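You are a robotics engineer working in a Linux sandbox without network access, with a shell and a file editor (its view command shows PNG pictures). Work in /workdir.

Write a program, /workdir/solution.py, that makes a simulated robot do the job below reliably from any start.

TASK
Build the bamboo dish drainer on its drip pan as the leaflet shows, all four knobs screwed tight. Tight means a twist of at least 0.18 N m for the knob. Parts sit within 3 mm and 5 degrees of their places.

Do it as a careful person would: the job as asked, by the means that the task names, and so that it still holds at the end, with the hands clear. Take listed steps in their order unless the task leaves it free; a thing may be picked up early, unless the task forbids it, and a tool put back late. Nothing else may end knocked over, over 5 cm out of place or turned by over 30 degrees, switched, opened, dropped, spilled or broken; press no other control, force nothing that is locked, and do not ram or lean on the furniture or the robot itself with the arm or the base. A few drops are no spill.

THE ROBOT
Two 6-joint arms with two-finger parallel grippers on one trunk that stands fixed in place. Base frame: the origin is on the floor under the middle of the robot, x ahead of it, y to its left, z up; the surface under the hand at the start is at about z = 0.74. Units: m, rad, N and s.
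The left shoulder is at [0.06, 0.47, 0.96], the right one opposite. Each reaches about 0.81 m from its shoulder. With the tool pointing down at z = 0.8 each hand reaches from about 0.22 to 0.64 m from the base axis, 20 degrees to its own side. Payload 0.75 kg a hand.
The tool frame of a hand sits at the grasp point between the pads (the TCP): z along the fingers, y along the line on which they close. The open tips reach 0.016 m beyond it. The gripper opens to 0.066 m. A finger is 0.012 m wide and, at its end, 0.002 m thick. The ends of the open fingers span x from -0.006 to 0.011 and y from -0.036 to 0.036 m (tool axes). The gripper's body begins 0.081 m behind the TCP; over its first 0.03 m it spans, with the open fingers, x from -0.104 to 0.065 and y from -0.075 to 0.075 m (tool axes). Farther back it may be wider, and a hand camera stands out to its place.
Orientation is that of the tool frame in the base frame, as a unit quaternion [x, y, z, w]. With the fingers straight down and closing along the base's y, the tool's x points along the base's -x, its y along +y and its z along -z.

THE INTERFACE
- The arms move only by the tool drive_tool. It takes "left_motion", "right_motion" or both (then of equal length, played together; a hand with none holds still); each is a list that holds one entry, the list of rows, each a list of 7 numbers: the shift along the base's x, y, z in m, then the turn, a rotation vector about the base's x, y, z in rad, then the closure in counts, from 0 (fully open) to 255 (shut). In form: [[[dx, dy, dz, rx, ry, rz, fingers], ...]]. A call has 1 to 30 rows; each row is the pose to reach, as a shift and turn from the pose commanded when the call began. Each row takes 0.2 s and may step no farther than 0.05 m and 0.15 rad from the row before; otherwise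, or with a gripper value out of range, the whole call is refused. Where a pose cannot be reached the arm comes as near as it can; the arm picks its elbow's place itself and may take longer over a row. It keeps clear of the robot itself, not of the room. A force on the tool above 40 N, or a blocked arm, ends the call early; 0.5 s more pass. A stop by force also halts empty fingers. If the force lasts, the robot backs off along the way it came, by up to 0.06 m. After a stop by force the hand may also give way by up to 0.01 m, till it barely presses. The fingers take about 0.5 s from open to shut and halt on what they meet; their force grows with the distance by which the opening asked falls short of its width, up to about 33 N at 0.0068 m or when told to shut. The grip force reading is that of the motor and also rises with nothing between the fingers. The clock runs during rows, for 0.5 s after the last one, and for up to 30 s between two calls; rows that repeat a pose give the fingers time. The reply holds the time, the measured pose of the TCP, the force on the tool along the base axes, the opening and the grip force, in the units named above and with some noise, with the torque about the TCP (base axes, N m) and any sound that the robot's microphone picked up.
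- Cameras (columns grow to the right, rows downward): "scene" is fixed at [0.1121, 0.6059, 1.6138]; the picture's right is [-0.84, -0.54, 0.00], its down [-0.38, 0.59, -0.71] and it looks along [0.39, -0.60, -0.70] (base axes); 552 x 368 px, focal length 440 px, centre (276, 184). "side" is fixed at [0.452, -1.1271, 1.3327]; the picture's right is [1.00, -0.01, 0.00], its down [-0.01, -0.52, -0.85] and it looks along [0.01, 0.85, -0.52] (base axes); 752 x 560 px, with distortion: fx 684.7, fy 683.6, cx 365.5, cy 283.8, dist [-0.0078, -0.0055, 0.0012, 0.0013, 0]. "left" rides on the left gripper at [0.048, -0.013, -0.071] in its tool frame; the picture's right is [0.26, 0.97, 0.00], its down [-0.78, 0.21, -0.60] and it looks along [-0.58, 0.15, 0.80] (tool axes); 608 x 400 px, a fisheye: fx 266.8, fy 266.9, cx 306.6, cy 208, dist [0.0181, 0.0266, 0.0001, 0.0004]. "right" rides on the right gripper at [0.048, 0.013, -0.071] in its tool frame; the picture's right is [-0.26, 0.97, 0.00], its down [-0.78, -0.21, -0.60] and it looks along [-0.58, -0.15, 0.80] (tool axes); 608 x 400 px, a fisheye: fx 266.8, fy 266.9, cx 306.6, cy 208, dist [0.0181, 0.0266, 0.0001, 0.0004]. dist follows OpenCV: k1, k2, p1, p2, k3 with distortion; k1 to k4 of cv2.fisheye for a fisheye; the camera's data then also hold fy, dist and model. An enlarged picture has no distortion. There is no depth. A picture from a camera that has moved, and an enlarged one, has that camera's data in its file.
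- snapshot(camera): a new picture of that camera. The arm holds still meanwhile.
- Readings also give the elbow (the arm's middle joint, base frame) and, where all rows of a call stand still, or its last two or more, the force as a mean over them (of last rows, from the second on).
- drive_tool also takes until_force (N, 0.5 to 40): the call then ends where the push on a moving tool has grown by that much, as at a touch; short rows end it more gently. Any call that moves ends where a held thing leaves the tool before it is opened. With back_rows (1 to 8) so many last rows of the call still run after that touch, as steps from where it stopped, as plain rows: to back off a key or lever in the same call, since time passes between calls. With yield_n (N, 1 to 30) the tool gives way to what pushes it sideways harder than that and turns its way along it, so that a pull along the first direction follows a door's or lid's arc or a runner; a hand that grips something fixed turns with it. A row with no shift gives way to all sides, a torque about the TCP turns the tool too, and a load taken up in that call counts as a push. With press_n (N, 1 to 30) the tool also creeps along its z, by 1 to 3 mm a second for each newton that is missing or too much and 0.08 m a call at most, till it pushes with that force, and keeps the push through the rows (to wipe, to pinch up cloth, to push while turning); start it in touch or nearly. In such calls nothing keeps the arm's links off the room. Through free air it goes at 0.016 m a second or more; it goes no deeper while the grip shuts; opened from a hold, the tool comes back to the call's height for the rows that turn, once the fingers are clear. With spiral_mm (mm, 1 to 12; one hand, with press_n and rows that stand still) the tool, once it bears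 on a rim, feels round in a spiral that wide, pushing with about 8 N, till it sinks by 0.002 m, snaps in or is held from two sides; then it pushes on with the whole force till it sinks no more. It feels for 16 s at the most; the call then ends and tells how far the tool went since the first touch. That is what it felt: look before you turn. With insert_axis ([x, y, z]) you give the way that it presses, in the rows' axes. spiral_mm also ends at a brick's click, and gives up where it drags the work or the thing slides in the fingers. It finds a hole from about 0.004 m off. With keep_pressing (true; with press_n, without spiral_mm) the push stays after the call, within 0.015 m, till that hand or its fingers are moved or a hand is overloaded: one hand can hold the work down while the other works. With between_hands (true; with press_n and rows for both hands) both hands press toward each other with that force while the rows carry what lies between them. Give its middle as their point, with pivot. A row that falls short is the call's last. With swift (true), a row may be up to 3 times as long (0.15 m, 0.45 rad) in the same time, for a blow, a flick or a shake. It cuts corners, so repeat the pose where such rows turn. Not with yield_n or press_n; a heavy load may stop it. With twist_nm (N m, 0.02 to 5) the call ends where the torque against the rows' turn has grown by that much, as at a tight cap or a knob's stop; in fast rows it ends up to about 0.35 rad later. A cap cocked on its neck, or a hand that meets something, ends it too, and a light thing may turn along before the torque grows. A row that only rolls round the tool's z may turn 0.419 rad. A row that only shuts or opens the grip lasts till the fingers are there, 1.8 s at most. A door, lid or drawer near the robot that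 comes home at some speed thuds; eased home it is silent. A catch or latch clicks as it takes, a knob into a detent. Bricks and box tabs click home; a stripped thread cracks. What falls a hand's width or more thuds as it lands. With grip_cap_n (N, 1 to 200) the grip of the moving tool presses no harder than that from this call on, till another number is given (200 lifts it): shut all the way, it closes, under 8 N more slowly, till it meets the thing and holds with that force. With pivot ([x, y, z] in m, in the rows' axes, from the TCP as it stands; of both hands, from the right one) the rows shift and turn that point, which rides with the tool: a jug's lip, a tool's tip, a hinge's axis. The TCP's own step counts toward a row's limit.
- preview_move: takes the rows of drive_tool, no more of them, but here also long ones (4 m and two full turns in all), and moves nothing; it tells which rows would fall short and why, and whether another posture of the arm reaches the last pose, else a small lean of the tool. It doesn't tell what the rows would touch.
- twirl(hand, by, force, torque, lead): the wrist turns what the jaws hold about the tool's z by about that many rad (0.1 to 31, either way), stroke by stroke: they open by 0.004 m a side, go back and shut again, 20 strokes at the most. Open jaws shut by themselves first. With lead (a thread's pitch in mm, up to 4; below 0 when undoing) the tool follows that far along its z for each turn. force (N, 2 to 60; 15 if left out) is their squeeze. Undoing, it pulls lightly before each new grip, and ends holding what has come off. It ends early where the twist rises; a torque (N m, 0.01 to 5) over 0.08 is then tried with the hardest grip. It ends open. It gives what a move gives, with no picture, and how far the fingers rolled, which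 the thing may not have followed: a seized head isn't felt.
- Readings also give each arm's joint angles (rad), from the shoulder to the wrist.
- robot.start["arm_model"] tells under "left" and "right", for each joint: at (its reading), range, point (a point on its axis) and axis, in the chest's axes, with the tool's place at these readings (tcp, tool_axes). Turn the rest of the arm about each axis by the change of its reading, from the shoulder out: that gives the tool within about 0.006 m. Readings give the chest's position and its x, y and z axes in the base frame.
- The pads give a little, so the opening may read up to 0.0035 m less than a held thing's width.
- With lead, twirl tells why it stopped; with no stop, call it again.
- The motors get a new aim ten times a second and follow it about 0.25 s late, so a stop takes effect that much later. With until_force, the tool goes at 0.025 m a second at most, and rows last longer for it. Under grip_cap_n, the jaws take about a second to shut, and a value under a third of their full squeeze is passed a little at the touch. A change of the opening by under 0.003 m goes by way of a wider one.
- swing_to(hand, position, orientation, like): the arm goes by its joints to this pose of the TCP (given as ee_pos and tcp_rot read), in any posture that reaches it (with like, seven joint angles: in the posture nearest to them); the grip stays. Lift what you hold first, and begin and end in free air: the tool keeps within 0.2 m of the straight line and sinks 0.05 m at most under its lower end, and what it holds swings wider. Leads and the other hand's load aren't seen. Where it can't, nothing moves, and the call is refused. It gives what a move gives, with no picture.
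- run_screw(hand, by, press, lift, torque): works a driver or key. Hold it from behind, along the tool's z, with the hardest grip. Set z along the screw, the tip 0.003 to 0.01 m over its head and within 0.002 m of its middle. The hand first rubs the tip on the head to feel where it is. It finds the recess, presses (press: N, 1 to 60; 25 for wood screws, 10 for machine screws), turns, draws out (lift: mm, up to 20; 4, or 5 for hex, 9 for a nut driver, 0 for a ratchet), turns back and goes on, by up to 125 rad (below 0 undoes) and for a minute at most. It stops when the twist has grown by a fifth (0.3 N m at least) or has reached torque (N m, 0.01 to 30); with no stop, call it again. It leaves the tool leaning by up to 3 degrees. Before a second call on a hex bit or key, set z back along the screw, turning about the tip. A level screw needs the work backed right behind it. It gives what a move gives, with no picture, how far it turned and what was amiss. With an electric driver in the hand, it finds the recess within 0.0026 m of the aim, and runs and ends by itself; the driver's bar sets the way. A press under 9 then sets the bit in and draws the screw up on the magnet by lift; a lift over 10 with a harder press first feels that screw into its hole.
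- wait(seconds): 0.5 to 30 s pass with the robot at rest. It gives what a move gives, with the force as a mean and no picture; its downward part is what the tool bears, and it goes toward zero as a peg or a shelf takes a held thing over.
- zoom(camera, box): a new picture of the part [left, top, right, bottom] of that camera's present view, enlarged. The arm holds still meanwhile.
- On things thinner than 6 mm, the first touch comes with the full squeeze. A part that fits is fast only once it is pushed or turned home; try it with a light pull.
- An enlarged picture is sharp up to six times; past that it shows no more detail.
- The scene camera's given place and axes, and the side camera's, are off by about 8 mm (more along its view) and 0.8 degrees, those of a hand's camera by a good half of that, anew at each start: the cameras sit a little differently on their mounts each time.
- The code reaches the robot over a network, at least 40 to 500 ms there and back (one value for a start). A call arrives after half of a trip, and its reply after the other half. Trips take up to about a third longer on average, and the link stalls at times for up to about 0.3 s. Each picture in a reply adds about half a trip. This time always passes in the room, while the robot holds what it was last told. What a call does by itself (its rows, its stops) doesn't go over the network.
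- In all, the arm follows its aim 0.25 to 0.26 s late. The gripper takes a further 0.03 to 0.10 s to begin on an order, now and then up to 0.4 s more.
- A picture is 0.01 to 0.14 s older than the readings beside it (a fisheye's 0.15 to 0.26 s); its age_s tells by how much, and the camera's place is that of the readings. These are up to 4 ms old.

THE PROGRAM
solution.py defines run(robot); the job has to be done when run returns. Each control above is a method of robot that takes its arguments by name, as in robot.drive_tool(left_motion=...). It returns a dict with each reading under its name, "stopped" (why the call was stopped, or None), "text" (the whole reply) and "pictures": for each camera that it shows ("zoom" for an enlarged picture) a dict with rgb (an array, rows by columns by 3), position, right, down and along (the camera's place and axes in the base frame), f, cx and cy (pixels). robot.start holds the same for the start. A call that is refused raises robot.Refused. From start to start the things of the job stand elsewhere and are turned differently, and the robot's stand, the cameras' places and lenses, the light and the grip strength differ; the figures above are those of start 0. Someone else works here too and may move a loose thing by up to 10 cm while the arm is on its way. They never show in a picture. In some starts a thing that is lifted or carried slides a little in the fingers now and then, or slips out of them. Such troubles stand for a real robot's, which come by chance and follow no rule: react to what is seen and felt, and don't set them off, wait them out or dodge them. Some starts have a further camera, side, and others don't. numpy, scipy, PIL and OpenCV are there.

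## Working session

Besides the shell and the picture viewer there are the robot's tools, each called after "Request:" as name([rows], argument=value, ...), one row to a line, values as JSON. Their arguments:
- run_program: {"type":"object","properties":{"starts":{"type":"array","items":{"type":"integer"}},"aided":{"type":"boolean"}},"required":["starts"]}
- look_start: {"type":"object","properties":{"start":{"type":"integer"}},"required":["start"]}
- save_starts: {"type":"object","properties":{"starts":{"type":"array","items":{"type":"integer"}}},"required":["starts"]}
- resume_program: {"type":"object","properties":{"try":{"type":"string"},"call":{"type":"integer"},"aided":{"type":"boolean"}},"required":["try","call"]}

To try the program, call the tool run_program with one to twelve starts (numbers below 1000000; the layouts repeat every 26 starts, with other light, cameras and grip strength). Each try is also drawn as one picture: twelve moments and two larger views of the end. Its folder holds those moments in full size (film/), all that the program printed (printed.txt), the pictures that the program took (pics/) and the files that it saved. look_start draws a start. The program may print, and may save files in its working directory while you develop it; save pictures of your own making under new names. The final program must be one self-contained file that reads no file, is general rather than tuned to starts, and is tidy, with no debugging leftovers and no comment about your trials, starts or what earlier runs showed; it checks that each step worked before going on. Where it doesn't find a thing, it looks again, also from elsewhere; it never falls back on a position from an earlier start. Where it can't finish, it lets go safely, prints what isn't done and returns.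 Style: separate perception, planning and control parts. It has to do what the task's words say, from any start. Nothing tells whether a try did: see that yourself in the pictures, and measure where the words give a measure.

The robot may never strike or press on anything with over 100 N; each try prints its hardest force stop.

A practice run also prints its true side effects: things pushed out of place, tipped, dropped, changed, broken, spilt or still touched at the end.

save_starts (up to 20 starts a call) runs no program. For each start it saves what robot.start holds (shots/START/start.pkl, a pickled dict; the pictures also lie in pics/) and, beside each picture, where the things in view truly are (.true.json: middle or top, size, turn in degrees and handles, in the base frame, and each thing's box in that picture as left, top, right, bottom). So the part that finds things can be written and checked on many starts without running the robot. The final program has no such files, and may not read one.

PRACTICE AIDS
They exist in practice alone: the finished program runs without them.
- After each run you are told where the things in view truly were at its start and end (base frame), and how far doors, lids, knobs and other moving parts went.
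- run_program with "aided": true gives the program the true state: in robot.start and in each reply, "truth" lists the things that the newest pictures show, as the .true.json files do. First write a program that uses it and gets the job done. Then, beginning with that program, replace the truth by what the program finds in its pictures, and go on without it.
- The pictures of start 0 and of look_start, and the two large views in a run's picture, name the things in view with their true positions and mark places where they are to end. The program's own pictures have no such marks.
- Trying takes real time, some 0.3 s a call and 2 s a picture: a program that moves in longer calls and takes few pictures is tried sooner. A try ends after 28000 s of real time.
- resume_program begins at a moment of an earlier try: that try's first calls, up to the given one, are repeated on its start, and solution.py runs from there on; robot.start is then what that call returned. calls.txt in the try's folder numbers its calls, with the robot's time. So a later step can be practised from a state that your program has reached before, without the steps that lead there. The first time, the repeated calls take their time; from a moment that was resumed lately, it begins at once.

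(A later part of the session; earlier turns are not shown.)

```bash
cd /workdir && cat src/f_grasps.py
```

```text
# ======================================================================================
# Planning: grasps
# ======================================================================================

OPENING = 0.012
APPROACH = 0.045


def grasps_at(point, facing, depth, width, tilts, cost=0.0):
    """(tool pose, width, cost) of grasps about a point, given in millimetres.

    Untilted, they come down the z axis of facing and close along its y axis; the tips reach depth below the point.
    """
    result = []
    for tilt, flip in itertools.product(np.radians(tilts), (0, np.pi)):
        beyond = np.clip((depth - 4.5 * abs(np.sin(tilt))) / max(np.cos(tilt), 0.1), 0, depth) * MM
        tool = (shift(np.array(point) * MM) @ facing @ turn(Y, np.pi + tilt) @ turn(Z, flip)
                @ shift([-FINGER_MIDDLE * bool(tilt), 0, beyond - FINGER_TIP]))
        result.append((tool, width * MM, cost + tilt ** 2))
    return result


class Grasps:
    """Ways to hold a part: for each, the tool's poses in the part's frame, one for each of the part's spins."""

    def __init__(self, spins, grasps):
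        tools, self.widths, self.costs = map(np.array, zip(*grasps))
        self.tools = spins @ tools[:, None]

    @cached_property
    def balls(self):
        return np.concatenate([transform(tools, hand_balls(width + OPENING)[0])
                               for tools, width in zip(self.tools, self.widths)])

    @cached_property
    def mutual_room(self):
        return self.leave_room(self)

    def leave_room(self, others):
        """Which of these grasps leave room for which of the others, by a second hand."""
        radii = hand_balls(0)[1]
        free = np.ones((len(self.balls), len(others.balls)), bool)
        for a, b in itertools.product(range(len(radii)), repeat=2):
            free &= cdist(self.balls[:, a], others.balls[:, b]) > 1.3 * (radii[a] + radii[b])
        return free


def bar_grasps(width, height):
    result = []
    for x, quarter in itertools.product(range(0, 91, 30), range(4)):
        across, down = (height, width) if quarter % 2 else (width, height)
        result += grasps_at((x, 0, height / 2), turn(X, quarter * np.pi / 2), down / 2 - 2.5, across,
                            range(-36, 37, 12), (x / 80) ** 2)
    return result


def frame_grasps():
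    result = []
    for roll in (-12, 0, 12):
        result += grasps_at((SOCKET_Y, 0, 70), turn(Z, np.radians(90 + roll)), 8 - abs(roll) / 6, 20,
                            (-60, -52, -45, 45, 52, 60), abs(roll) / 12)
    for x, side in itertools.product((15, 45), (-1, 1)):
        result += grasps_at((x, 0, 41.9), turn(X, side * np.pi / 2), 7, 20.8, range(-36, 37, 12), x / 100)
    return result


def peg_grasps(height):
    return (grasps_at((0, 0, height - 22), np.eye(4), 8, 13, (0, 15, 30))
            + grasps_at((0, 0, height - 22), np.eye(4), 4.6, 13, (45, 55, 65, 90))
            + grasps_at((0, 0, 22), np.eye(4), 4.6, 13, (90, 120), 0.5))


def knob_grasps():
    return (grasps_at((0, 0, 8), np.eye(4), 5, 27.8, (0, 18, 36))
            + grasps_at((0, 0, 7), turn(X, np.pi), 5, 27.8, (0, 18, 36)))


GRASPS = {kind: Grasps(kind.spins, grasps) for kind, grasps in (
    (FRAME, frame_grasps()), (SLAT, bar_grasps(12, 16)), (LONG_RAIL, bar_grasps(22, 14)),
    (SHORT_RAIL, bar_grasps(22, 14)), (KNOB, knob_grasps()), (LONG_PEG, peg_grasps(113)), (SHORT_PEG, peg_grasps(78)))}


def hand_is_clear(relief, tools, width, allowance=0.0):
    points = hand_cloud(width + OPENING)
    wide = (points[:, 2] < -0.06).astype(int)
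    return np.concatenate([relief.clearance(transform(some, points), wide)
                           for some in np.array_split(tools, len(tools) // 500 + 1)]) > -allowance


def strain(linkage, tools, allowance=0.0):
    """A cost for working at these tool poses, which grows near the joints' limits and is infinite out of reach."""
    costs = np.full(tools.shape[:-2], np.inf)
    near = length(tools[..., :3, 3] - WRIST_TO_TOOL * tools[..., :3, 2] - linkage.shoulder) < 0.61
    near &= tools[..., 2, 2] < 0.1
    slack = np.minimum(linkage.slack(tools[near]), linkage.slack(shift(APPROACH * Z) @ tools[near]))
    costs[near] = np.where(slack > -allowance, 0.6 * np.exp(-np.maximum(slack, 0) / 0.12), np.inf)
    return costs


def grasp_costs(linkage, relief, frames, grasps, lenient=False):
    """The cost of each grasp and spin on a part in each of the poses, infinite where it can't be made."""
    tools = frames[:, None, None] @ grasps.tools
    costs = strain(linkage, tools, 0.045 * lenient)
    for width in np.unique(grasps.widths):
        chosen = np.isfinite(costs) & (grasps.widths == width)[:, None]
        costs[chosen] += np.where(hand_is_clear(relief, tools[chosen], width, 0.0025 * lenient), 0, np.inf)
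    return costs + grasps.costs[:, None] / 2


def unfit_to_seat(kind, grasps):
    """A knob can only be screwed on by a hand that holds it along its axis."""
    tools = grasps.tools[:, 0]
    askew = (tools[:, 2, 2] > -0.995) | (length(tools[:, :2, 3] + 0.01 * tools[:, :2, 2]) > 0.003)
    return np.where(askew & (kind is KNOB), np.inf, 0)[:, None]


def least(costs):
    """The least of an array of costs, and its index."""
    return (costs.min(), np.unravel_index(costs.argmin(), costs.shape)) if costs.size else (np.inf, None)


# ======================================================================================
# Planning: how a part gets to its goal
# ======================================================================================

REGRASP_COST, HANDOVER_COST, SLIDE_COST, CLEARING_COST = 2.0, 2.0, 2.5, 2.5


@dataclass
class Hold:
    """A hand's grasp: the tool's pose in the part's frame, and the width between the fingers."""
    linkage: Linkage
    tool: np.ndarray
    width: float


@dataclass
class Leg:
    """Where a held part is carried next: to one of the goals, to the other hand's hold, or else onto the table."""
    cost: float
    frame: np.ndarray = None
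    goal: int = None
    taker: Hold = None


def on_table(scene, points, margin):
    low, high = scene.table
    return ((points[..., :2] > low + margin) & (points[..., :2] < high - (0, margin))).all((-1, -2))


def table_spots(scene, relief, kind, count=160):
    """Poses in which a part can be put aside."""
    if kind in PEGS:
        taken = np.array([part.local[:2, 3] for part in scene.parts if part.parent is scene.block] + [(1, 1)])
        return np.reshape([scene.block.pose() @ local for _, local in PEGS_IN_BLOCK
                           if scene.block.located and length(taken - local[:2, 3]).min() > 0.01], (-1, 4, 4))
    x, y, yaw = np.random.default_rng(0).uniform((*scene.table[0], 0), (*scene.table[1], 2 * np.pi), (6000, 3)).T
    frames = flat_pose(x, y, yaw) @ kind.rests[0]
    frames = frames[on_table(scene, transform(frames, kind.bounds), 0.035)]
    points = transform(frames, kind.cloud[::2]) * (1, 1, 0) + (TABLE + 0.007) * Z
    return frames[relief.clearance(points, 1) > 0][:count]


def meeting_poses(scene, kind):
    """Poses above the table, midway between the arms, in which a part can change hands."""
    cube = pose(Rotation.create_group("O").as_matrix())
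    turns = np.concatenate([turn(axis, np.pi / 4) @ cube for axis in (0 * X, X, Y, Z)]) @ shift(-kind.middle)
    x = max(scene.table[0, 0] + 0.09, 0.38)
    return np.concatenate([shift([x, 0, TABLE + height]) @ turns for height in (0.17, 0.28)])


class Router:
    """Finds the cheapest way of a part to one of its goal poses: in one grasp, or regrasped on the table or in the air."""

    def __init__(self, scene, part, goals, fees, seating):
        self.scene, self.part, self.goals, self.seating = scene, part, goals, seating
        self.fees = np.reshape(fees, (-1, 1, 1))
        self.grasps = GRASPS[part.kind]
        self.relief = Relief(scene.solids([part]) + scene.fixtures)
        self.to_go = {linkage: self.goal_costs(linkage, self.grasps).min((0, 2), initial=np.inf)
                      for linkage in scene.linkages}
        self.spots = self.meetings = self.from_spots = self.from_meetings = None

    def goal_costs(self, linkage, grasps, lenient=False):
        costs = grasp_costs(linkage, self.relief, self.goals, grasps, lenient) + self.fees
        return costs + unfit_to_seat(self.part.kind, grasps) if self.seating else costs

    def allow_regrasps(self):
        self.spots = table_spots(self.scene, self.relief, self.part.kind)
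        self.meetings = meeting_poses(self.scene, self.part.kind)
        hands = self.scene.linkages
        at_spots, at_meetings = ({hand: grasp_costs(hand, self.relief, frames, self.grasps) for hand in hands}
                                 for frames in (self.spots, self.meetings))
        for _ in range(3):
            self.from_spots = REGRASP_COST + np.min(
                [(at_spots[hand].min(2) + self.to_go[hand]).min(1) for hand in hands], 0)
            self.from_meetings = {hand: at_meetings[hand] + self.to_go[hand][:, None] + HANDOVER_COST
                                  + self.meetings[:, 2, 3, None, None] - TABLE for hand in hands}
            for hand in hands:
                by_table = (at_spots[hand].min(2) + self.from_spots[:, None]).min(0, initial=np.inf)
                by_air = (at_meetings[hand] + self.takeovers(hand, self.grasps, self.grasps.mutual_room)).min((0, 2))
                self.to_go[hand] = np.min([self.to_go[hand], by_table, by_air], 0)

    def takeovers(self, giver, grasps, room):
        """For each meeting and grasp of the giver, the least cost from there on for the other hand."""
        onward = self.from_meetings[self.scene.other(giver)].reshape(len(self.meetings), -1)
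        costs = [np.where(room[:, np.isfinite(row)], row[np.isfinite(row)], np.inf).min(1, initial=np.inf)
                 for row in onward]
        return np.reshape(costs, (-1, *grasps.tools.shape[:2]))

    def pick(self):
        """The cost of the whole way, and the hold with which it begins."""
        best = np.inf, None
        for linkage in self.scene.linkages:
            costs = grasp_costs(linkage, self.relief, self.part.pose()[None], self.grasps)[0]
            cost, index = least(costs + self.to_go[linkage][:, None])
            if cost < best[0]:
                best = cost, Hold(linkage, self.grasps.tools[index], self.grasps.widths[index[0]])
        return best

    def leg(self):
        """The next leg for the part as it now sits in the hand."""
        hand, spins = self.part.parent, self.part.kind.spins
        held = Grasps(spins, [(inverse(self.part.local), hand.gap + 0.0015, 0)])
        cost, index = least(self.goal_costs(hand, held, True))
        if np.isfinite(cost):
            return Leg(cost, self.goals[index[0]] @ spins[index[2]], goal=index[0])
        if self.spots is None:
            self.allow_regrasps()
        best = Leg(np.inf)
        cost, index = least(grasp_costs(hand, self.relief, self.spots, held, True) + self.from_spots[:, None, None])
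        if cost < best.cost:
            best = Leg(cost, self.spots[index[0]] @ spins[index[2]])
        room, taker = held.leave_room(self.grasps), self.scene.other(hand)
        cost, index = least(grasp_costs(hand, self.relief, self.meetings, held, True) + self.takeovers(hand, held, room))
        if cost < best.cost:
            onward = self.from_meetings[taker][index[0]]
            _, grasp = least(np.where(room[index[2]].reshape(onward.shape), onward, np.inf))
            hold = Hold(taker, inverse(spins[index[2]]) @ self.grasps.tools[grasp], self.grasps.widths[grasp[0]])
            best = Leg(cost, self.meetings[index[0]] @ spins[index[2]], taker=hold)
        return best


@dataclass
class Fitting:
    """A part on its way into a seat; local is its ideal pose on the pan."""
    scene: Scene
    part: Part
    seat: Seat
    local: np.ndarray

    def goal(self):
        """Where the part must go to mate with the bearing parts as they truly stand."""
        keys = transform(self.local, self.seat.keys) + self.seat.entry * Z
        bearers = [part for part in self.scene.parts if part.seat and part.kind is self.seat.bearer]
        mates = keys.copy()
        for mate in mates if bearers else ():
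            bearer = min(bearers, key=lambda part: length(part.local[:2, 3] - mate[:2]))
            moved = max(bearer.local @ inverse(bearer.seat.local @ bearer.kind.spins), key=np.trace)
            mate[:2] = transform(moved, mate)[:2]
        yaw = np.cross(unit(keys[-1] - keys[0]), unit(mates[-1] - mates[0]))[2]
        return self.scene.pan.pose() @ displaced(self.local, np.r_[(mates - keys).mean(0), yaw * Z])

    def tool(self, height):
        return shift(height * Z) @ self.goal() @ inverse(self.part.local)

    def mates(self):
        return transform(self.goal(), self.seat.keys) + self.seat.entry * Z

    def offsets(self):
        return transform(self.part.pose(), self.seat.keys) - transform(self.goal(), self.seat.keys)

    def area(self):
        """Points that span what a picture of the fitting should show."""
        around = np.array(box((-0.03, 0.03), (-0.03, 0.03), (-0.04, 0)))
        return np.vstack([transform(self.part.pose(), self.part.kind.bounds), *(mate + around for mate in self.mates())])


def seating_router(scene, part, seats):
    """Goals of the wrong kind cost infinitely much."""
    goals = scene.pan.pose() @ np.array([seat.local for seat in seats])
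    return Router(scene, part, goals, [0 if seat.kind is part.kind else np.inf for seat in seats], True)


def clearing_router(scene, part, sweep):
    """Routes a part out of the pan's way, and if it can out of the strip in which the pan is likely to move later."""
    tray = Solid(box((-165, 165), (-135, 135), (0, 2)), "steel")
    relief = Relief(scene.solids([part]) + scene.fixtures + [(tray, frame) for frame in sweep])
    goals = table_spots(scene, relief, part.kind, 300)
    points = transform(goals, part.kind.cloud[::4])
    in_strip = ((points[..., 0] < scene.table[0, 0] + 0.27) & (points[..., 1] < 0.3)
                & (points[..., 1] > scene.block.middle()[1])).any(1)
    return Router(scene, part, goals, in_strip + length(goals[:, :3, 3] - part.middle()), False)


def best_pick(routers):
    """Of several parts' routers the one with the cheapest way, with its first hold; None where there is no way."""
    for regrasping in (False, True):
        ranked = []
        for router in routers:
            if regrasping:
                router.allow_regrasps()
            ranked.append((*router.pick(), router))
            if regrasping and ranked[-1][0] < 2 * HANDOVER_COST:
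                break
        cost, hold, router = min(ranked, key=lambda item: item[0], default=(np.inf, None, None))
        if np.isfinite(cost):
            return router, hold
    return None


# ======================================================================================
# Planning: where the pan should stand
# ======================================================================================

@dataclass
class Slide:
    """A move of the pan over the table: the hold on it, and its poses on the way."""
    hold: Hold
    sweep: np.ndarray

    def blockers(self, scene):
        return [part for part, blocks in obstructions(scene, self.sweep).items() if blocks]


def pan_grasps(scene):
    """Ways to hold the pan by the topmost of what stands on it."""
    built = [part for part in scene.parts if part.seat]
    grasps = []
    for y in SIDES:
        if any(part.kind in RAILS and part.local[1, 3] * y > 0 for part in built):
            for x in range(-80, 81, 40):
                grasps += grasps_at((x, y, DECK - 7), np.eye(4), 7, 22, range(-45, 46, 15))
            continue
        for x, facing in itertools.product(ENDS, KNOB.spins):
            if any(part.kind is FRAME and part.local[0, 3] * x > 0 for part in built):
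                grasps += grasps_at((x, y, PAN_FLOOR + 74), facing, 8, 20, (0, 20, 40))
            else:
                grasps += grasps_at((x, y, 21), facing, 6, 30, (0, 20, 36))
    return Grasps(np.eye(4)[None], grasps)


def clear_on_pan(scene, local, grasps):
    """The tool's poses in the pan's frame for the grasps on a part there, and which of them have room."""
    relief = Relief([(solid, part.pose()) for part in scene.group(scene.pan) for solid in part.kind.solids])
    tools = local @ grasps.tools
    return tools, np.array([hand_is_clear(relief, scene.pan.pose() @ spins, width)
                            for spins, width in zip(tools, grasps.widths)])


def work_costs(scene, stations, seats, parts):
    """Roughly what it costs to fill each of the seats with the pan at each of the stations."""
    result = np.full((len(seats), len(stations)), np.inf)
    for linkage, kind in itertools.product(scene.linkages, {seat.kind for seat in seats}):
        grasps = GRASPS[kind]
        fetching = np.full(len(grasps.costs), HANDOVER_COST + 0.8)
        for part in (part for part in parts if part.kind is kind):
            relief = Relief(scene.solids([part]))
            fetching = np.minimum(fetching, grasp_costs(linkage, relief, part.pose()[None], grasps)[0].min(1))
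        base = (fetching + grasps.costs / 2)[:, None] + unfit_to_seat(kind, grasps) + np.zeros(len(kind.spins))
        for row, seat in zip(result, seats):
            if seat.kind is kind:
                tools, clear = clear_on_pan(scene, seat.local, grasps)
                clear &= np.isfinite(base) & (tools[..., 2, 2] < -0.3)
                costs = strain(linkage, stations[:, None] @ tools[clear], -0.04) + base[clear]
                np.minimum(row, costs.min(1, initial=np.inf), out=row)
    return result


def touches_pan(frames, part, margin):
    """For a stack of the pan's poses, whether it comes within the margin of the part."""
    points = transform(inverse(frames), transform(part.pose(), part.kind.cloud[::3]))
    return (abs(points[..., :2]) < PAN.high[:2] + margin).all(-1).any(-1)


def obstructions(scene, sweeps):
    """For each part that lies on the table, whether it is in the way of the pan's sweeps."""
    return {part: touches_pan(sweeps[..., 1:, :, :], part, 0.006).any(-1) | touches_pan(sweeps[..., -1, :, :], part, 0.015)
            for part in scene.located() if part.parent is None and part.kind in GRASPS}


def plan_slide(scene, seats, parts, home_yaw, forced):
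    """The slide that makes filling the seats cheapest, or None where the pan had better stay or can't be moved."""
    here = scene.pan.pose()
    start = np.array([*here[:2, 3], home_yaw + wrap(heading(here) - home_yaw)])
    stations = []
    for yaw in home_yaw + np.radians((-20, -10, 0, 10, 20)):
        nearest = scene.table[0, 0] + 0.006 - transform(turn(Z, yaw), PAN.corners)[:, 0].min()
        stations += itertools.product(np.arange(nearest, start[0] + 0.03, 0.03), np.arange(-0.36, 0.37, 0.03), [yaw])
    stations = np.array([start] + stations)
    sweeps = flat_pose(*np.linspace(start, stations, 9).T)
    usable = on_table(scene, transform(sweeps[:, -1], PAN.corners), 0)
    usable &= ~touches_pan(sweeps[:, 2:], scene.block, 0.02).any(1)
    usable &= abs(stations - start) @ (1, 1, 0.2) > 0.025
    usable[0] = True
    sweeps, moves = sweeps[usable], stations[usable] - start

    blocked = sum(obstructions(scene, sweeps).values())
    grasps = pan_grasps(scene)
    tools, clear = clear_on_pan(scene, np.eye(4), grasps)
    tools, widths, fees = tools[clear], grasps.widths[clear[:, 0]], grasps.costs[clear[:, 0]]
    levers = (here @ tools)[:, :2, 3] - start[:2]
    fees = fees + 5 * abs(unit(moves[:, :2]) @ (levers[:, ::-1] * (1, -1)).T)
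    holding = np.stack([strain(linkage, sweeps[:, ::4, None] @ tools).max(1) + fees for linkage in scene.linkages], 1)
    moving = SLIDE_COST + holding.min((1, 2)) + CLEARING_COST * blocked + abs(moves) @ (0, 2, 2)
    moving[0] = np.inf if forced else 0
    work = work_costs(scene, sweeps[:, -1], seats, parts)
    total = moving + np.minimum(work, SLIDE_COST + HANDOVER_COST).sum(0) + 20 * moves[:, 0]
    cost, (station,) = least(np.where(np.isfinite(work).any(0), total, np.inf))
    if station == 0 or np.isinf(cost):
        return None
    _, (hand, grasp) = least(holding[station])
    return Slide(Hold(scene.linkages[hand], tools[grasp], widths[grasp]), sweeps[station])
```

```bash
cd /workdir && cat src/i_handling.py src/j_job.py dev/harness.py dev/mock.py; cat solution.py
```

```text
# ======================================================================================
# Control: handling parts
# ======================================================================================

# How far a part may shift and turn in the fingers, in the tool's axes.
SLIPPING = np.array([0.003, 0.0005, 0.003, 0.01, 0.06, 0.03])
TIGHT = 0.32
SETTLING = np.r_[[0.0015] * 3, [0.02] * 3]


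class Handler(Workshop):
    """Picks parts up, passes them on, puts them down and fits them."""

    def expect(self, evidence, part):
        if evidence[part].refutes:
            self.scene.lose(part.root())
            raise Setback(f"the {part} is not where it was")

    def close_on(self, arm, part, hold):
        arm.settle(part.pose() @ hold.tool)
        arm.grip(0)
        TRACE("note", "closed", arm.linkage.gap, hold.width)
        if not -0.0045 < arm.linkage.gap - hold.width < 0.002:
            arm.grip(hold.width + OPENING)
            raise Setback(f"the fingers missed the {part}")

    def take_hold(self, part, hold):
        arm = self.arm_of(hold.linkage)
        arm.set_gap(hold.width + OPENING)
        self.approach(arm, part.pose() @ hold.tool, APPROACH)
        self.scene.loosen(part.root(), lying(0.002, 0.01))
        self.expect(self.look([arm], bounds(part)), part)
        arm.glide(shift(0.008 * Z) @ part.pose() @ hold.tool)
        self.close_on(arm, part, hold)
        return arm

    def recover(self):
        """After a setback: notes what the hands have lost, frees them from what they shouldn't hold and lifts them clear."""
        for arm in self.arms:
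            part = self.held(arm)
            if part and arm.linkage.gap < 0.004:
                self.scene.lose(part)
            if not self.held(arm) and arm.closure == 255:
                arm.grip(arm.linkage.gap + OPENING)
            self.withdraw(arm, 0)

    def pick(self, part, hold):
        arm = self.take_hold(part, hold)
        self.scene.put(part, arm.linkage, part.pose(), SETTLING)
        self.withdraw(arm, 0.11 if part.kind in PEGS else APPROACH)

    def let_go(self, arm, part, parent):
        arm.grip(arm.linkage.gap + OPENING)
        self.scene.put(part, parent, part.pose(), SETTLING)

    def check_load(self, arm, part, arms, points):
        self.scene.loosen(part, SLIPPING, arm.linkage.pose())
        evidence = self.look(arms, points)
        self.expect(evidence, part)
        return evidence

    def put_down(self, part, frame):
        arm = self.arm_of(part.parent)
        self.approach(arm, frame @ inverse(part.local), 0.035)
        self.check_load(arm, part, [arm], np.vstack([bounds(part), transform(frame, part.kind.bounds)]))
        arm.glide(shift(0.005 * Z) @ frame @ inverse(part.local))
        arm.settle(frame @ inverse(part.local), 0.002)
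        self.let_go(arm, part, None)
        self.scene.put(part, None, frame, lying(0.003, 0.03))
        self.withdraw(arm)

    def hand_over(self, part, frame, hold):
        giver, taker = self.arm_of(part.parent), self.arm_of(hold.linkage)
        back = shift(-APPROACH * Z)
        self.park(taker)
        self.approach(giver, frame @ inverse(part.local), 0)
        taker.set_gap(hold.width + 2 * OPENING)
        self.travel(taker, taker.linkage.solve(part.pose() @ hold.tool @ back), False)
        self.check_load(giver, part, self.arms, bounds(part))
        taker.glide(part.pose() @ hold.tool)
        self.close_on(taker, part, hold)
        giver.grip(giver.linkage.gap + 2 * OPENING)
        self.scene.put(part, taker.linkage, taker.linkage.pose() @ inverse(hold.tool), SETTLING)
        giver.glide(giver.linkage.pose() @ back)

    def sight(self, fitting, eyes):
        """Measures a part against its seat, by the hand's own camera and by the other from a fresh side."""
        scene, part, seat = self.scene, fitting.part, fitting.seat
        arm = self.arm_of(part.parent)
        eyes.append(self.go_and_see(self.rig.other(arm), fitting.mates(), [part, *scene.group(scene.pan)], eyes[-1:],
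                                    [arm.linkage.solve(fitting.tool(0))]))
        before = part.pose()
        evidence = self.look(self.arms, fitting.area())
        self.expect(evidence, scene.pan)
        self.expect(evidence, part)
        TRACE("note", "moved in hand", difference(part.pose(), before) / MM, "doubt", scene.doubt(part, seat.keys, scene.pan) / MM)

    def unsettle(self, part):
        """Allows for what may have moved while a part was carried or pressed against the rack."""
        self.scene.loosen(part, SLIPPING, part.parent.pose())
        self.scene.loosen(self.scene.pan, lying(0.0015, 0.008))
        self.scene.sway(0.015)

    def lower(self, fitting, height):
        arm = self.arm_of(fitting.part.parent)
        arm.nudge(height * Z - fitting.offsets().mean(0), fitting.part.pose()[:3, 3])
        TRACE("note", "lowered to", height / MM, fitting.offsets() / MM, arm.force)
        return fitting.offsets()[:, 2].mean() - height

    def enter(self, fitting, depth):
        """Lines a part up just above its seat and lowers it to the depth; tells whether nothing held it up."""
        arm, entry = self.arm_of(fitting.part.parent), fitting.seat.entry
        arm.glide(fitting.tool(entry + 0.006))
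        for height in (0.0045, 0.0035, 0.003, 0.0025, 0.002):
            self.lower(fitting, entry + height)
            if length(fitting.offsets()[:, :2].mean(0)) < 0.0005:
                break
        heights = np.linspace(entry - 0.002, depth - 0.0015, int((entry - depth) / 0.007) + 2)
        return all(self.lower(fitting, height) < 0.005 for height in heights)

    def fit(self, part, seat, frame):
        arm, scene = self.arm_of(part.parent), self.scene
        fitting = Fitting(scene, part, seat, inverse(scene.pan.pose()) @ frame)
        depth = THREAD * MM * (part.kind is KNOB)
        self.approach(arm, fitting.tool(0), seat.entry + 0.02)
        self.unsettle(part)
        eyes = []
        self.sight(fitting, eyes)
        for attempt in range(5):
            arm.glide(fitting.tool(seat.entry + 0.012))
            self.sight(fitting, eyes)
            TRACE("save", "lined", fitting)
            entered = self.enter(fitting, depth)
            self.unsettle(part)
            self.expect(self.look(self.arms, fitting.area()), part)
            TRACE("note", "seen", entered, fitting.offsets() / MM)
            if fitting.offsets()[:, 2].max() < (depth + seat.entry) / 2 - 0.001:
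                break
        else:
            raise Setback(f"the {part} doesn't go in")
        if part.kind is KNOB:
            self.screw(arm, fitting)
        else:
            self.let_go(arm, part, scene.pan)
        self.look(self.arms, fitting.area())
        TRACE("note", "released", fitting.offsets() / MM, difference(part.pose(), fitting.goal())[3:] / MM)
        part.seat = seat
        self.withdraw(arm)

    def screw(self, arm, fitting):
        """Runs a knob down its thread stroke by stroke, and tightens it."""
        scene, knob, linkage = self.scene, fitting.part, arm.linkage
        scene.put(knob, scene.pan, knob.pose(), SETTLING)
        turned, snug = 0.0, False

        def offset():
            tips = max(THREAD - turned / (2 * np.pi), 2.5) * MM
            return fitting.goal()[:3, 3] + (tips + FINGER_TIP) * Z - linkage.pose()[:3, 3]

        for _ in range(14):
            start = linkage.joints[5]
            if snug:
                for _ in range(6):
                    arm.stroke(0 * Z, 0, 0.1, 0.05, grip_cap_n=200)
                    TRACE("note", "tighten", arm.twist, offset() / MM, linkage.gap, linkage.joints[5])
                    if arm.twist > TIGHT:
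                        break
                if arm.twist > TIGHT:
                    break
            else:
                snug = arm.stroke(0.5 * offset(), 0, JOINT_HIGH[5] - start, grip_cap_n=22, twist_nm=0.13)
                TRACE("note", "stroke", arm.twist, offset() / MM, linkage.gap, linkage.joints[5], linkage.pose()[:2, 2] / MM)
            turned += linkage.joints[5] - start
            arm.stroke(0 * Z, 0.04, (-1 if snug else JOINT_LOW[5]) - linkage.joints[5])
            TRACE("note", "back", offset() / MM, linkage.pose()[:2, 2] / MM)
            for _ in range(3):
                if length(offset()) > 0.0018:
                    arm.nudge(offset(), linkage.pose()[:3, 3])
                    arm.grip(0.04)
                    TRACE("note", "nudged", offset() / MM)
        arm.grip(0.04)
        scene.put(knob, scene.pan, fitting.goal(), SETTLING)
        scene.loosen(scene.pan, lying(0.003, 0.02))
        scene.sway(0.015)

    def slide(self, hold, sweep):
        scene = self.scene
        arm = self.take_hold(scene.pan, hold)
        grasp = inverse(scene.pan.pose()) @ arm.linkage.pose()
        TRACE("save", "slide", (hold, sweep))
        arm.follow(arm.linkage.solve(sweep[1:] @ grasp), 0.25)
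        moved = arm.linkage.pose() @ inverse(grasp)
        TRACE("note", "slid", difference(moved, sweep[-1]) / MM, arm.force, arm.linkage.gap)
        point = arm.linkage.pose()[:3, 3]
        frame = flat_pose(*point[:2], heading(moved)) @ shift(-grasp[:3, 3] * (1, 1, 0))
        arm.grip(hold.width + OPENING)
        scene.put(scene.pan, None, frame, lying(0.005, 0.08), shift(point))
        self.withdraw(arm)
        other = self.rig.other(arm)
        self.go_and_see(other, bounds(scene.pan), scene.group(scene.pan))
        self.expect(self.look(self.arms, bounds(scene.pan)), scene.pan)
        TRACE("note", "pan off", difference(scene.pan.pose(), frame) / MM)
# ======================================================================================
# The job
# ======================================================================================

class Job:
    """Works through the leaflet's steps. Each move is chosen afresh from the scene as it then is."""

    def __init__(self, robot):
        self.hands = Handler(robot)
        self.scene = self.hands.scene
        self.home_yaw = self.planned_step = self.slide = None

    def get_bearings(self):
        scene = self.scene
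        views = self.hands.survey()
        if not calibrate(scene, views) or not scene.pan.located:
            raise Setback("the parts can't be made out")
        map_surroundings(scene, views)
        if scene.pan.pose()[:2, 1] @ (1, -0.3) < 0:
            scene.put(scene.pan, None, scene.pan.pose() @ turn(Z, np.pi), lying(0.002, 0.01))
        self.home_yaw = heading(scene.pan.pose())

    def open_seats(self):
        taken = [part.seat for part in self.scene.parts]
        return next(filter(None, ([seat for seat in step if seat not in taken] for step in LEAFLET)), [])

    def router(self, part):
        seats = self.open_seats()
        if self.slide or not any(seat.kind is part.kind for seat in seats):
            return clearing_router(self.scene, part, self.slide.sweep if self.slide else ())
        return seating_router(self.scene, part, seats)

    def carry_on(self, router):
        part = router.part
        while part.parent in self.scene.linkages:
            leg = router.leg()
            TRACE("op", "leg", part, leg)
            if leg.frame is None:
                raise Setback(f"there is no way on for the {part}")
            if leg.taker:
                self.hands.hand_over(part, leg.frame, leg.taker)
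            elif router.seating and leg.goal is not None:
                self.hands.fit(part, self.open_seats()[leg.goal], leg.frame)
            else:
                self.hands.put_down(part, leg.frame)

    def move_one_of(self, parts):
        plan = best_pick([self.router(part) for part in parts])
        if plan:
            router, hold = plan
            TRACE("op", "pick", router.part, hold)
            self.hands.pick(router.part, hold)
            self.carry_on(router)
        return bool(plan)

    def move_pan(self):
        blockers = self.slide.blockers(self.scene)
        if blockers and self.move_one_of(blockers):
            return
        slide, self.slide = self.slide, None
        if blockers:
            raise Setback("the pan's way can't be cleared")
        TRACE("op", "slide", self.scene.pan, slide)
        self.hands.slide(slide.hold, slide.sweep)

    def advance(self):
        scene, seats = self.scene, self.open_seats()
        parts = [part for part in scene.located() if not part.seat and any(seat.kind is part.kind for seat in seats)]
        step = next(step for step in LEAFLET if seats[0] in step)
        held = [part for part in scene.parts if part.parent in scene.linkages]
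        if not all(part.located for part in scene.parts):
            self.hands.seek()
        elif held:
            self.carry_on(self.router(held[0]))
        elif self.slide:
            self.move_pan()
        elif step is not self.planned_step:
            self.planned_step, self.slide = step, plan_slide(scene, seats, parts, self.home_yaw, False)
        elif not self.move_one_of(parts):
            self.slide = plan_slide(scene, seats, parts, self.home_yaw, True)
            if not self.slide:
                raise Setback("no part can be brought to its place")


def run(robot):
    job = Job(robot)
    job.get_bearings()
    while job.open_seats():
        job.advance()
"""Dev harness: tracing, overlay pictures, state pickles for resume_program."""
from tools import *
import traceback
class H: n=0;t=0;last=None;verbose=1;job=None;stop=None;t0=time.time();truth=None;reply=None
SKIP=('left_','right_','chest','time','left joints','right joints','truth')
PATCH=dict(slide=None,planned_step=None)
class Halt(BaseException): pass
def xy(F): return '(%.2f,%.2f,%d)'%(F[0,3],F[1,3],np.degrees(heading(F)))
def gd(h): T=h.tool;return h.linkage.name[0].upper()+'%d/%d'%(abs(T[0,3]+.012*T[0,2])*1e3,np.degrees(np.arccos(min(1,-T[2,2]))).round())
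def fmt(x):
    if isinstance(x,np.ndarray): return '['+' '.join('%.1f'%v for v in x.ravel())+']'
    return '%.4g'%x if isinstance(x,float) else str(x)
def say(*a): print(f'[{H.n}]',*map(fmt,a),flush=True,file=open('log.txt','a') if '/runs/' in os.getcwd() else sys.stdout)
def trace(tag,*a):
    if tag=='call':
        H.n+=1;c,k,r=a
        if 'time' in r: H.t=r['time'];H.reply=r
        H.truth=r.get('truth');print(H.n,c,H.t,'%.2f %.2f'%(time.time()-H.t0,time.process_time()),file=open('times.txt','a'))
        ex=[l for l in r['text'].split('\n') if not l.startswith(SKIP)] if c!='zoom' else []
        if ex or r['stopped']: say('CALL',c,r['stopped'],ex)
    elif tag=='fit': H.last=a[0]
    elif tag=='look': overlay();say('   look',ev(a[0]))
    elif tag=='views': pass
    elif tag=='lead' and H.n>34: say('    lead',a[0],float(a[1]),a[2]*1e3,[round(float(x),2) for x in a[3]])
    elif tag=='note': say('  ',*a)
    elif tag=='save': save(*a)
    elif tag=='op':
        x=a[2];say('OP',a[0],a[1],xy(a[1].pose()),gd(x) if a[0]=='pick' else (gd(x.hold),xy(x.sweep[-1])) if a[0]=='slide' else (x.frame is not None and xy(x.frame),x.goal is not None and int(x.goal),x.taker and gd(x.taker)),'t %d real %d cpu %d'%(H.t,time.time()-H.t0,time.process_time()))
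    elif tag=='settle' and H.verbose>1: say('    settle',a[1]*1e3)
    elif tag=='follow' and H.verbose>2: say('    follow err',(a[1]-a[0].linkage.joints)*1e3)
lib.TRACE=trace
def overlay(name=''):
    if H.last: montage([draw(o) for o in H.last[:4]],len(H.last[:4]),f'ov_{H.n:04d}{name}.jpg')
CONST={**{k.name:k for k in LOOSE_KINDS+list(PEGS)},**{f'st{i}':s for i,s in enumerate(LEAFLET)},**{f'seat{i}_{j}':x for i,s in enumerate(LEAFLET) for j,x in enumerate(s)}}
class P(pickle.Pickler):
    def persistent_id(s,o): return 'robot' if o is H.job.hands.rig.robot else next((k for k,v in CONST.items() if v is o),None)
def save(name,extra=None):
    P(open(f'state_{H.n}.pkl','wb')).dump((H.job,H.n,extra));say('SAVED',name)
    if H.stop and H.stop(name,extra): raise Halt()
def load(robot,run,n):
    class U(pickle.Unpickler):
        def persistent_load(s,k): return robot if k=='robot' else CONST[k]
    H.job,H.n,extra=U(open(f'/workdir/runs/{run}/state_{n}.pkl','rb')).load()
    for p in H.job.scene.parts: p.__dict__={**Part(p.kind).__dict__,**p.__dict__}
    for k,v in PATCH.items(): H.job.__dict__.setdefault(k,v)
    if robot:
        for a in H.job.hands.arms: a.take_readings(robot.start)
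    return H.job,extra
def ev(e): return ' '.join(f'{p.kind.name.split()[-1][:2]}:{v.points}/{v.share*100:.0f}' for p,v in e.items() if v.points>=12)
def mm(v): return (np.array(v)*1e3).round(1)
def go(job,limit=6):
    try:
        while job.open_seats() and limit:
            save('step')
            try: job.advance()
            except Setback as s: say('SETBACK',s);limit-=1;save('setback');job.hands.recover()
    except Halt: pass
    except Exception: say(traceback.format_exc()[-900:])
def begin(robot):
    H.job=Job(robot);H.job.get_bearings();return H.job
"""Runs the whole job on a kinematic mock robot without pictures."""
from harness import *
import harness,sim
class Mock:
    class Refused(Exception): pass
    def __init__(s,n):
        s.start=pickle.load(open(f'/workdir/shots/{n}/start.pkl','rb'));s.t=0;s.gap={h:.066 for h in('left','right')};s.width=.02;s.rng=np.random.default_rng(int(os.environ.get('SEED',0)))
        s.cmd={h:pose(Rotation.from_quat(s.start[h+'_tcp_rot']).as_matrix(),s.start[h+'_ee_pos']) for h in s.gap};s.pics=0
    def reply(s,text=''):
        r=dict(time=s.t,text=text,stopped=None)
        for a in H.job.hands.arms:
            h=a.name;q=a.linkage.read_joints(s.cmd[h]);q=q+a.sag(q);q=np.clip(a.linkage.joints,q-a.LAG,q+a.LAG);T=a.linkage.read_pose(q)
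            r.update({h+'_tcp_rot':Rotation.from_matrix(T[:3,:3]).as_quat(),h+'_ee_pos':T[:3,3],h+'_finger_gap':s.gap[h],h+'_force':[0,0,0],h+'_torque':[0,0,0]})
        return r
    def drive_tool(s,**k):
        for h in s.gap:
            if h+'_motion' in k:
                R=np.array(k[h+'_motion'][0]);assert len(R)<=30;T=[s.cmd[h]]+[displaced(s.cmd[h],r[:6]) for r in R];D=np.array([difference(b,a) for a,b in zip(T,T[1:])])
                assert length(D[:,:3]).max()<=.05 and length(D[:,3:]).max()<=.15,D
                s.cmd[h]=T[-1];s.t+=.7+.2*len(R);s.gap[h]=(1-R[-1,6]/255)*.0655 if R[-1,6]<255 else min(s.gap[h],s.width-.0012) if len(R)==1 and not R[0,:6].any() else s.gap[h]
        return s.reply()
    def twirl(s,**k): s.t+=20;s.gap[k['hand']]=.036;return s.reply('tight')
def mock(n):
    r=Mock(n);job=H.job=Job(r);H.n=0;s=sim.from_survey(n);h=job.hands
    for a,l in zip(h.arms,s.linkages): l.joints=a.linkage.joints;a.linkage=l
    job.scene=h.scene=s;job.home_yaw=heading(s.pan.pose())
    def picture(*a): r.pics+=1
    def observe(views,**k):
        for p in s.parts:
            if p.parent in s.linkages: p.local=small_pose(r.rng.normal(size=6)*[5e-4,2e-4,5e-4,.002,.008,.002])@p.local
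        s.covariance*=.01
        return {p:Evidence(100,.9) for p in s.located()}
    h.picture=picture;s.observe=observe;c=h.close_on
    def close_on(arm,part,hold,*a): r.width=hold.width;c(arm,part,hold,*a)
    h.close_on=close_on
    log=[];harness.save=lambda *a:None
    def say2(*a):
        t=' '.join(map(fmt,a))
        if V: print(H.n,t)
        elif a[0]=='OP': log.append(' '+str(a[2])[:4]+':'+a[4] if a[1]=='pick' else ' SLIDE'+a[4][0][0]+a[4][1] if a[1]=='slide' else ':'+a[4][2] if a[4][2] else '' if a[4][1] is not False and not job.slide else '>%s'%a[4][0])
        elif a[0]=='SETBACK' or 'Error' in t: log.append(' !!'+t)
    harness.say=say2;t=time.time();go(job);print(n,'calls',H.n,'pics',r.pics,'t %d cpu %d'%(r.t,time.time()-t),'DONE' if not job.open_seats() else 'FAIL',''.join(log),flush=True)
if __name__=='__main__':
    V='v' in sys.argv
    for n in sys.argv[1:]:
        if n!='v': mock(n)
import sys; sys.path.insert(0,'/workdir/dev')
from harness import *
def run(robot):
    job,(part,seat,local)=load(robot,'019_start2',407);h=job.hands;S=job.scene;arm=h.arm_of(part.parent);L=arm.linkage
    try:
        h.fit(part,seat,S.pan.pose()@local);save('knob')
        for k in range(2):
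            seats=[s for s in LEAFLET[4] if not any(p.seat is s for p in S.parts)]
            r,hold=best_pick([seating_router(S,p,seats) for p in S.parts if p.kind is LONG_PEG and not p.seat]);trace('op','pick',r.part,hold)
            h.pick(r.part,hold);leg=r.leg();h.fit(r.part,seats[leg.goal],leg.frame);save('peg')
        h.park(h.arms[0])
        G=Grasps(np.eye(4)[None],grasps_at((0,85,DECK-7),np.eye(4),7,22,(0,))+grasps_at((90,85,DECK-7),np.eye(4),7,22,(0,)));c,i=least(grasp_costs(L,Relief([]),S.pan.pose()[None],G)[0,:2]);hold=Hold(L,G.tools[i],.022)
        h.take_hold(S.pan,hold);T=L.pose()
        for d in ((0,.03),(0,.06),(0,.10),(0,.15),(0,.1),(0,.05),(.03,.05),(0,.05)):
            g=shift([*d,0])@T;arm.glide(g,.25);h.rig.call('snapshot',camera='scene');say(d,difference(L.pose(),g)*1e3,arm.force,arm.twist,L.gap,[(t['centre'],t['yaw']) for t in H.truth if t['name']=='drip pan'])
    except Exception: say(traceback.format_exc()[-600:])
```

View /workdir/start0/pics/000_scene.png

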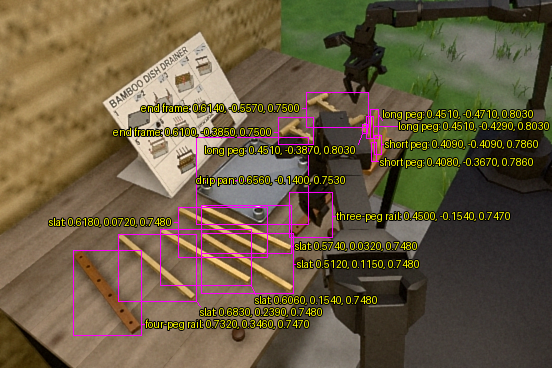

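```bash
cd /workdir && cat dev/tools.py dev/sim.py build.py ov.py mont.py last.sh layouts.py dev/ed.py dev/mk.sh; ls runs; ls runs/019_start2 | head -30; df -h /workdir | tail -1; du -sh runs
```

```text
import sys,os;os.environ['OMP_NUM_THREADS']='1';os.environ['OPENBLAS_NUM_THREADS']='1';sys.path[:0]=['/workdir/dev','/workdir']
import lib,pickle,json,glob,time
from lib import *
from PIL import Image
from mont import montage
np.set_printoptions(precision=3,suppress=True,linewidth=170)
def rgb(v): return np.clip(cv2.transform(v.colours,np.linalg.inv(FEATURES)),0,255).astype(np.uint8)
def draw(o,sc=1):
    im=cv2.resize(rgb(o.view),None,fx=sc,fy=sc)
    for p,m,h in zip(o.pixels,o.matched,o.hidden):
        cv2.circle(im,tuple(np.round(((p+.5)*sc-.5)*16).astype(int)),11,(0,0,255) if h else (0,255,0) if m else (255,0,0),-1,cv2.LINE_AA,4)
    return im
def chartim(c):
    col=np.array([(90,80,70),(255,255,0),(255,0,0),(255,0,255),(255,140,0),(0,200,255),(0,255,0),(0,0,0)])
    return ((c.shares@col)*c.seen[:,None]).reshape(c.SHAPE+(3,)).astype(np.uint8)[::-1,::-1].copy()
def compare(scene,truth):
    E=[]
    for t in truth:
        c=[p for p in scene.located() if p.kind.name==t['name']]
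        if c: E.append(min((p.middle()-t['centre'] for p in c),key=length))
    E=np.array(E)*1e3;return 'mean %s maxdev %.1f'%(E.mean(0).round(1),length(E-E.mean(0)).max())
def load_survey(run):
    o,tr=pickle.load(open(run+'/out.pkl','rb'));L={'right':Linkage('right',[.06,-.47,.96]),'left':Linkage('left',[.06,.47,.96])};V=[]
    for l in L.values(): l.joints=l.read_joints(pose(rotation(Y*np.pi),[.33,l.side*.5,1]))
    for (h,*_),f in zip(o,sorted(glob.glob(run+'/pics/*_zoom.png'))):
        p=json.load(open(f[:-3]+'json'));p['rgb']=np.array(Image.open(f).convert('RGB'));V.append(View(p,L[h],L['left' if h=='right' else 'right']))
    for l in L.values():
        W=[v for v in V if v.linkage is l];c=table_colour(W)
        for v in W: v.balance(c)
    return Scene(list(L.values())),V,tr
"""Kinematic dry run of the planner on survey data or on layouts from the truth files."""
from tools import *
def from_survey(n):
    s,V,tr=load_survey('/workdir/runs/010_start%s'%n);f='/workdir/runs/010_start%s/scene2.pkl'%n
    if not os.path.exists(f):
        calibrate(s,V);map_surroundings(s,V);pickle.dump(([l.errors for l in s.linkages],[p.local for p in s.parts],s.table,[(x.corners/MM,x.material,F) for x,F in s.fixtures]),open(f,'wb'))
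    E,P,s.table,fx=pickle.load(open(f,'rb'));s.fixtures=[(Solid(c,m),F) for c,m,F in fx]
    for l,e in zip(s.linkages,E): l.errors=e
    for p,l in zip(s.parts,P): p.local=l
    if s.pan.pose()[:2,1]@(1,-.3)<0: s.pan.local=s.pan.local@turn(Z,np.pi)
    return s
def xy(F): return '(%.2f,%.2f,%d)'%(F[0,3],F[1,3],np.degrees(heading(F)))
def gd(T): return '%d/%d'%(abs(T[0,3]+.012*T[0,2])*1e3,np.degrees(np.arccos(min(1,-T[2,2]))).round())
def carry(s,router,hold,seats,log):
    p=router.part;txt=p.kind.name.split()[0][:5]
    for _ in range(5):
        p.parent=hold.linkage;p.local=inverse(hold.tool);hold.linkage.gap=hold.width-.0015;txt+=':'+hold.linkage.name[0].upper()+gd(hold.tool)
        leg=router.leg();assert leg.frame is not None
        if not leg.taker: break
        hold=leg.taker
    if leg.goal is not None and seats: p.parent=s.pan;p.local=inverse(s.pan.pose())@leg.frame;p.seat=seats[leg.goal]
    else: p.parent=None;p.local=leg.frame;txt+='>'+xy(leg.frame)
    log.append(txt)
def dry(s):
    log=['pan'+xy(s.pan.pose()),'table',str(s.table.round(2).ravel())];yaw=heading(s.pan.pose())
    for stage in LEAFLET:
        fresh=True
        for it in range(25):
            seats=[x for x in stage if not any(p.seat is x for p in s.parts)]
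            if not seats: break
            parts=[p for p in s.parts if not p.seat and any(x.kind is p.kind for x in seats)]
            plan=None if fresh else best_pick([seating_router(s,p,seats) for p in parts])
            if plan: carry(s,*plan,seats,log);continue
            sl=plan_slide(s,seats,parts,yaw,not fresh)
            if sl is None and not fresh: return log+['STUCK']
            fresh=False
            if sl:
                for b in sl.blockers:
                    plan=best_pick([clearing_router(s,b,sl.sweep)])
                    if not plan: return log+['CANNOT CLEAR '+str(b)]
                    carry(s,*plan,None,log)
                s.pan.local=sl.sweep[-1];log.append('SLIDE:'+sl.hold.linkage.name[0].upper()+xy(sl.sweep[-1]))
        else: return log+['LOOP']
    return log
if __name__=='__main__':
    for n in sys.argv[1:]:
        s=from_survey(n);t=time.time();print(n,' '.join(dry(s)),'t %.0f'%(time.time()-t),flush=True)
"""lib.py = all modules with TRACE hooks; with 'final' also solution.py without them."""
import glob,re,sys
text='\n\n'.join(open(f).read().rstrip()+'\n' for f in sorted(glob.glob('/workdir/src/*.py')))
open('/workdir/dev/lib.py','w').write(text+'\n\ndef TRACE(*a): pass\n')
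if 'final' in sys.argv:
    out=re.sub(r'^ *TRACE\(.*\n','',text,flags=re.M);assert 'TRACE' not in out;compile(out,'s','exec')
    open('/workdir/solution.py','w').write(out)
import sys,glob
from mont import montage
from PIL import Image
d=sys.argv[1];lo,hi=int(sys.argv[2]),int(sys.argv[3]);ims=[];lab=[]
for f in sorted(glob.glob(d+'/ov_*.jpg')):
    n=int(f.split('ov_')[1][:4])
    if lo<=n<=hi:
        im=Image.open(f)
        for k in range(im.width//608): ims.append(im.crop((k*608,0,k*608+608,608)));lab.append(n)
ims=ims[:12];montage(ims,min(len(ims),3 if len(ims)<7 else 4),'/workdir/pics/m1.png',float(sys.argv[4]) if len(sys.argv)>4 else .7,lab)
import sys
from PIL import Image, ImageDraw
def montage(ims, cols, out, scale=1.0, labels=None):
    ims=[Image.open(i).convert('RGB') if isinstance(i,str) else (i if isinstance(i,Image.Image) else Image.fromarray(i)) for i in ims]
    w=max(i.width for i in ims); h=max(i.height for i in ims)
    rows=(len(ims)+cols-1)//cols
    m=Image.new('RGB',(w*cols,h*rows))
    for k,i in enumerate(ims):
        m.paste(i,((k%cols)*w,(k//cols)*h))
        if labels: ImageDraw.Draw(m).text(((k%cols)*w+3,(k//cols)*h+3),str(labels[k]),fill=(0,255,255))
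    if scale!=1: m=m.resize((int(m.width*scale),int(m.height*scale)),Image.LANCZOS)
    m.save(out)
if __name__=='__main__':
    import os
    montage(sys.argv[4:],int(sys.argv[2]),sys.argv[1],float(sys.argv[3]),[os.path.basename(a) for a in sys.argv[4:]])
#!/bin/bash
ls -d /workdir/runs/*/ | sort | tail -${1:-1}
import json,glob,sys,numpy as np,cv2
from mont import montage
def truth(i):
    T={}
    for f in glob.glob(f'shots/{i}/pics/*.true.json'):
        for t in json.load(open(f))['things']:
            T[(t['name'],tuple(t['centre']))]=t
    return list(T.values())
if __name__=='__main__':
    ims=[];ids=[int(a) for a in sys.argv[1:]]
    for i in ids:
        im=np.full((380,560,3),255,np.uint8)
        P=lambda x,y:(int(280-y*360),int(370-x*360))
        for s in (.47,-.47):
            cv2.circle(im,P(.06,s),4,(0,0,0),-1)
            for r in (.6,.7): cv2.circle(im,P(.06,s),int(r*360),(180,180,180),1)
        for t in truth(i):
            c=np.array(t['centre'][:2]);a=np.radians(t['yaw']);sz=t['size']
            l,w=(sz[2],sz[1]) if t['tilt']>45 else sz[:2]
            u=np.array([np.cos(a),np.sin(a)]);v=np.array([-u[1],u[0]])
            pts=np.array([P(*(c+u*l/2*p+v*w/2*q)) for p,q in((1,1),(1,-1),(-1,-1),(-1,1))])
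            col={'slat':(200,150,0),'four-peg rail':(255,0,0),'three-peg rail':(0,0,255)}.get(t['name'],(0,120,0))
            cv2.polylines(im,[pts],True,col,1)
            if t['name']=='end frame': cv2.line(im,P(*c),P(*(c+u*.08)),col,1)
            if t['name'] in('drip pan','end frame') : print(i,t['name'],t['centre'],t['yaw'],t['size'],end=' | ')
        print(sorted(set((t['name'],tuple(t['size'])) for t in truth(i) if t['name'] not in ('drip pan','end frame','slat','four-peg rail','three-peg rail','long peg','short peg'))))
        ims.append(im)
    montage(ims,3,'pics/m1.png',1,ids)
def sub(f,a,b,n=1):
    import glob
    f=glob.glob('/workdir/src/*'+f+'*.py')[0] if '/' not in f else f;s=open(f).read()
    assert s.count(a)>=1,('missing',a[:70]);assert n==0 or s.count(a)==n,('count',s.count(a),a[:70]);open(f,'w').write(s.replace(a,b))
def between(f,a,b,new):
    """replace from a up to (not including) b; b=None: to the end"""
    import glob
    f=glob.glob('/workdir/src/*'+f+'*.py')[0] if '/' not in f else f;s=open(f).read();assert s.count(a)==1,(s.count(a),a)
    i=s.index(a);j=len(s) if b is None else s.index(b,i+len(a));open(f,'w').write(s[:i]+new+s[j:])
#!/bin/bash
cd /workdir; python3 build.py; cd dev
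echo "$@" | xargs -n1 -P2 timeout 100 python3 mock.py 2>&1 | cut -c1-${W:-1000}
001_start0
004_start0
005_start0
005_start21
005_start3
006_start0
007_start0
008_start0
008_start21
009_start0
010_start0
010_start1
010_start2
010_start21
010_start22
010_start3
010_start4
010_start5
010_start6
010_start7
010_start8
010_start9
011_start0
012_start2
013_start2
014_start2
015_start2
015_start9
016_start2
017_start2
018_start9
019_start2
020_start2
021_start2
022_start2
calls.txt
film
film.png
log.txt
ov_0152.jpg
ov_0161.jpg
ov_0167.jpg
ov_0177.jpg
ov_0182.jpg
ov_0186.jpg
ov_0190.jpg
ov_0195.jpg
ov_0199.jpg
ov_0204.jpg
ov_0208.jpg
ov_0210.jpg
ov_0219.jpg
ov_0223.jpg
ov_0231.jpg
ov_0234.jpg
ov_0238.jpg
ov_0248.jpg
ov_0252.jpg
ov_0260.jpg
ov_0263.jpg
ov_0267.jpg
ov_0279.jpg
ov_0284.jpg
ov_0288.jpg
ov_0293.jpg
/dev/vda        252G  2.4G   79G   3% /
822M	runs
```

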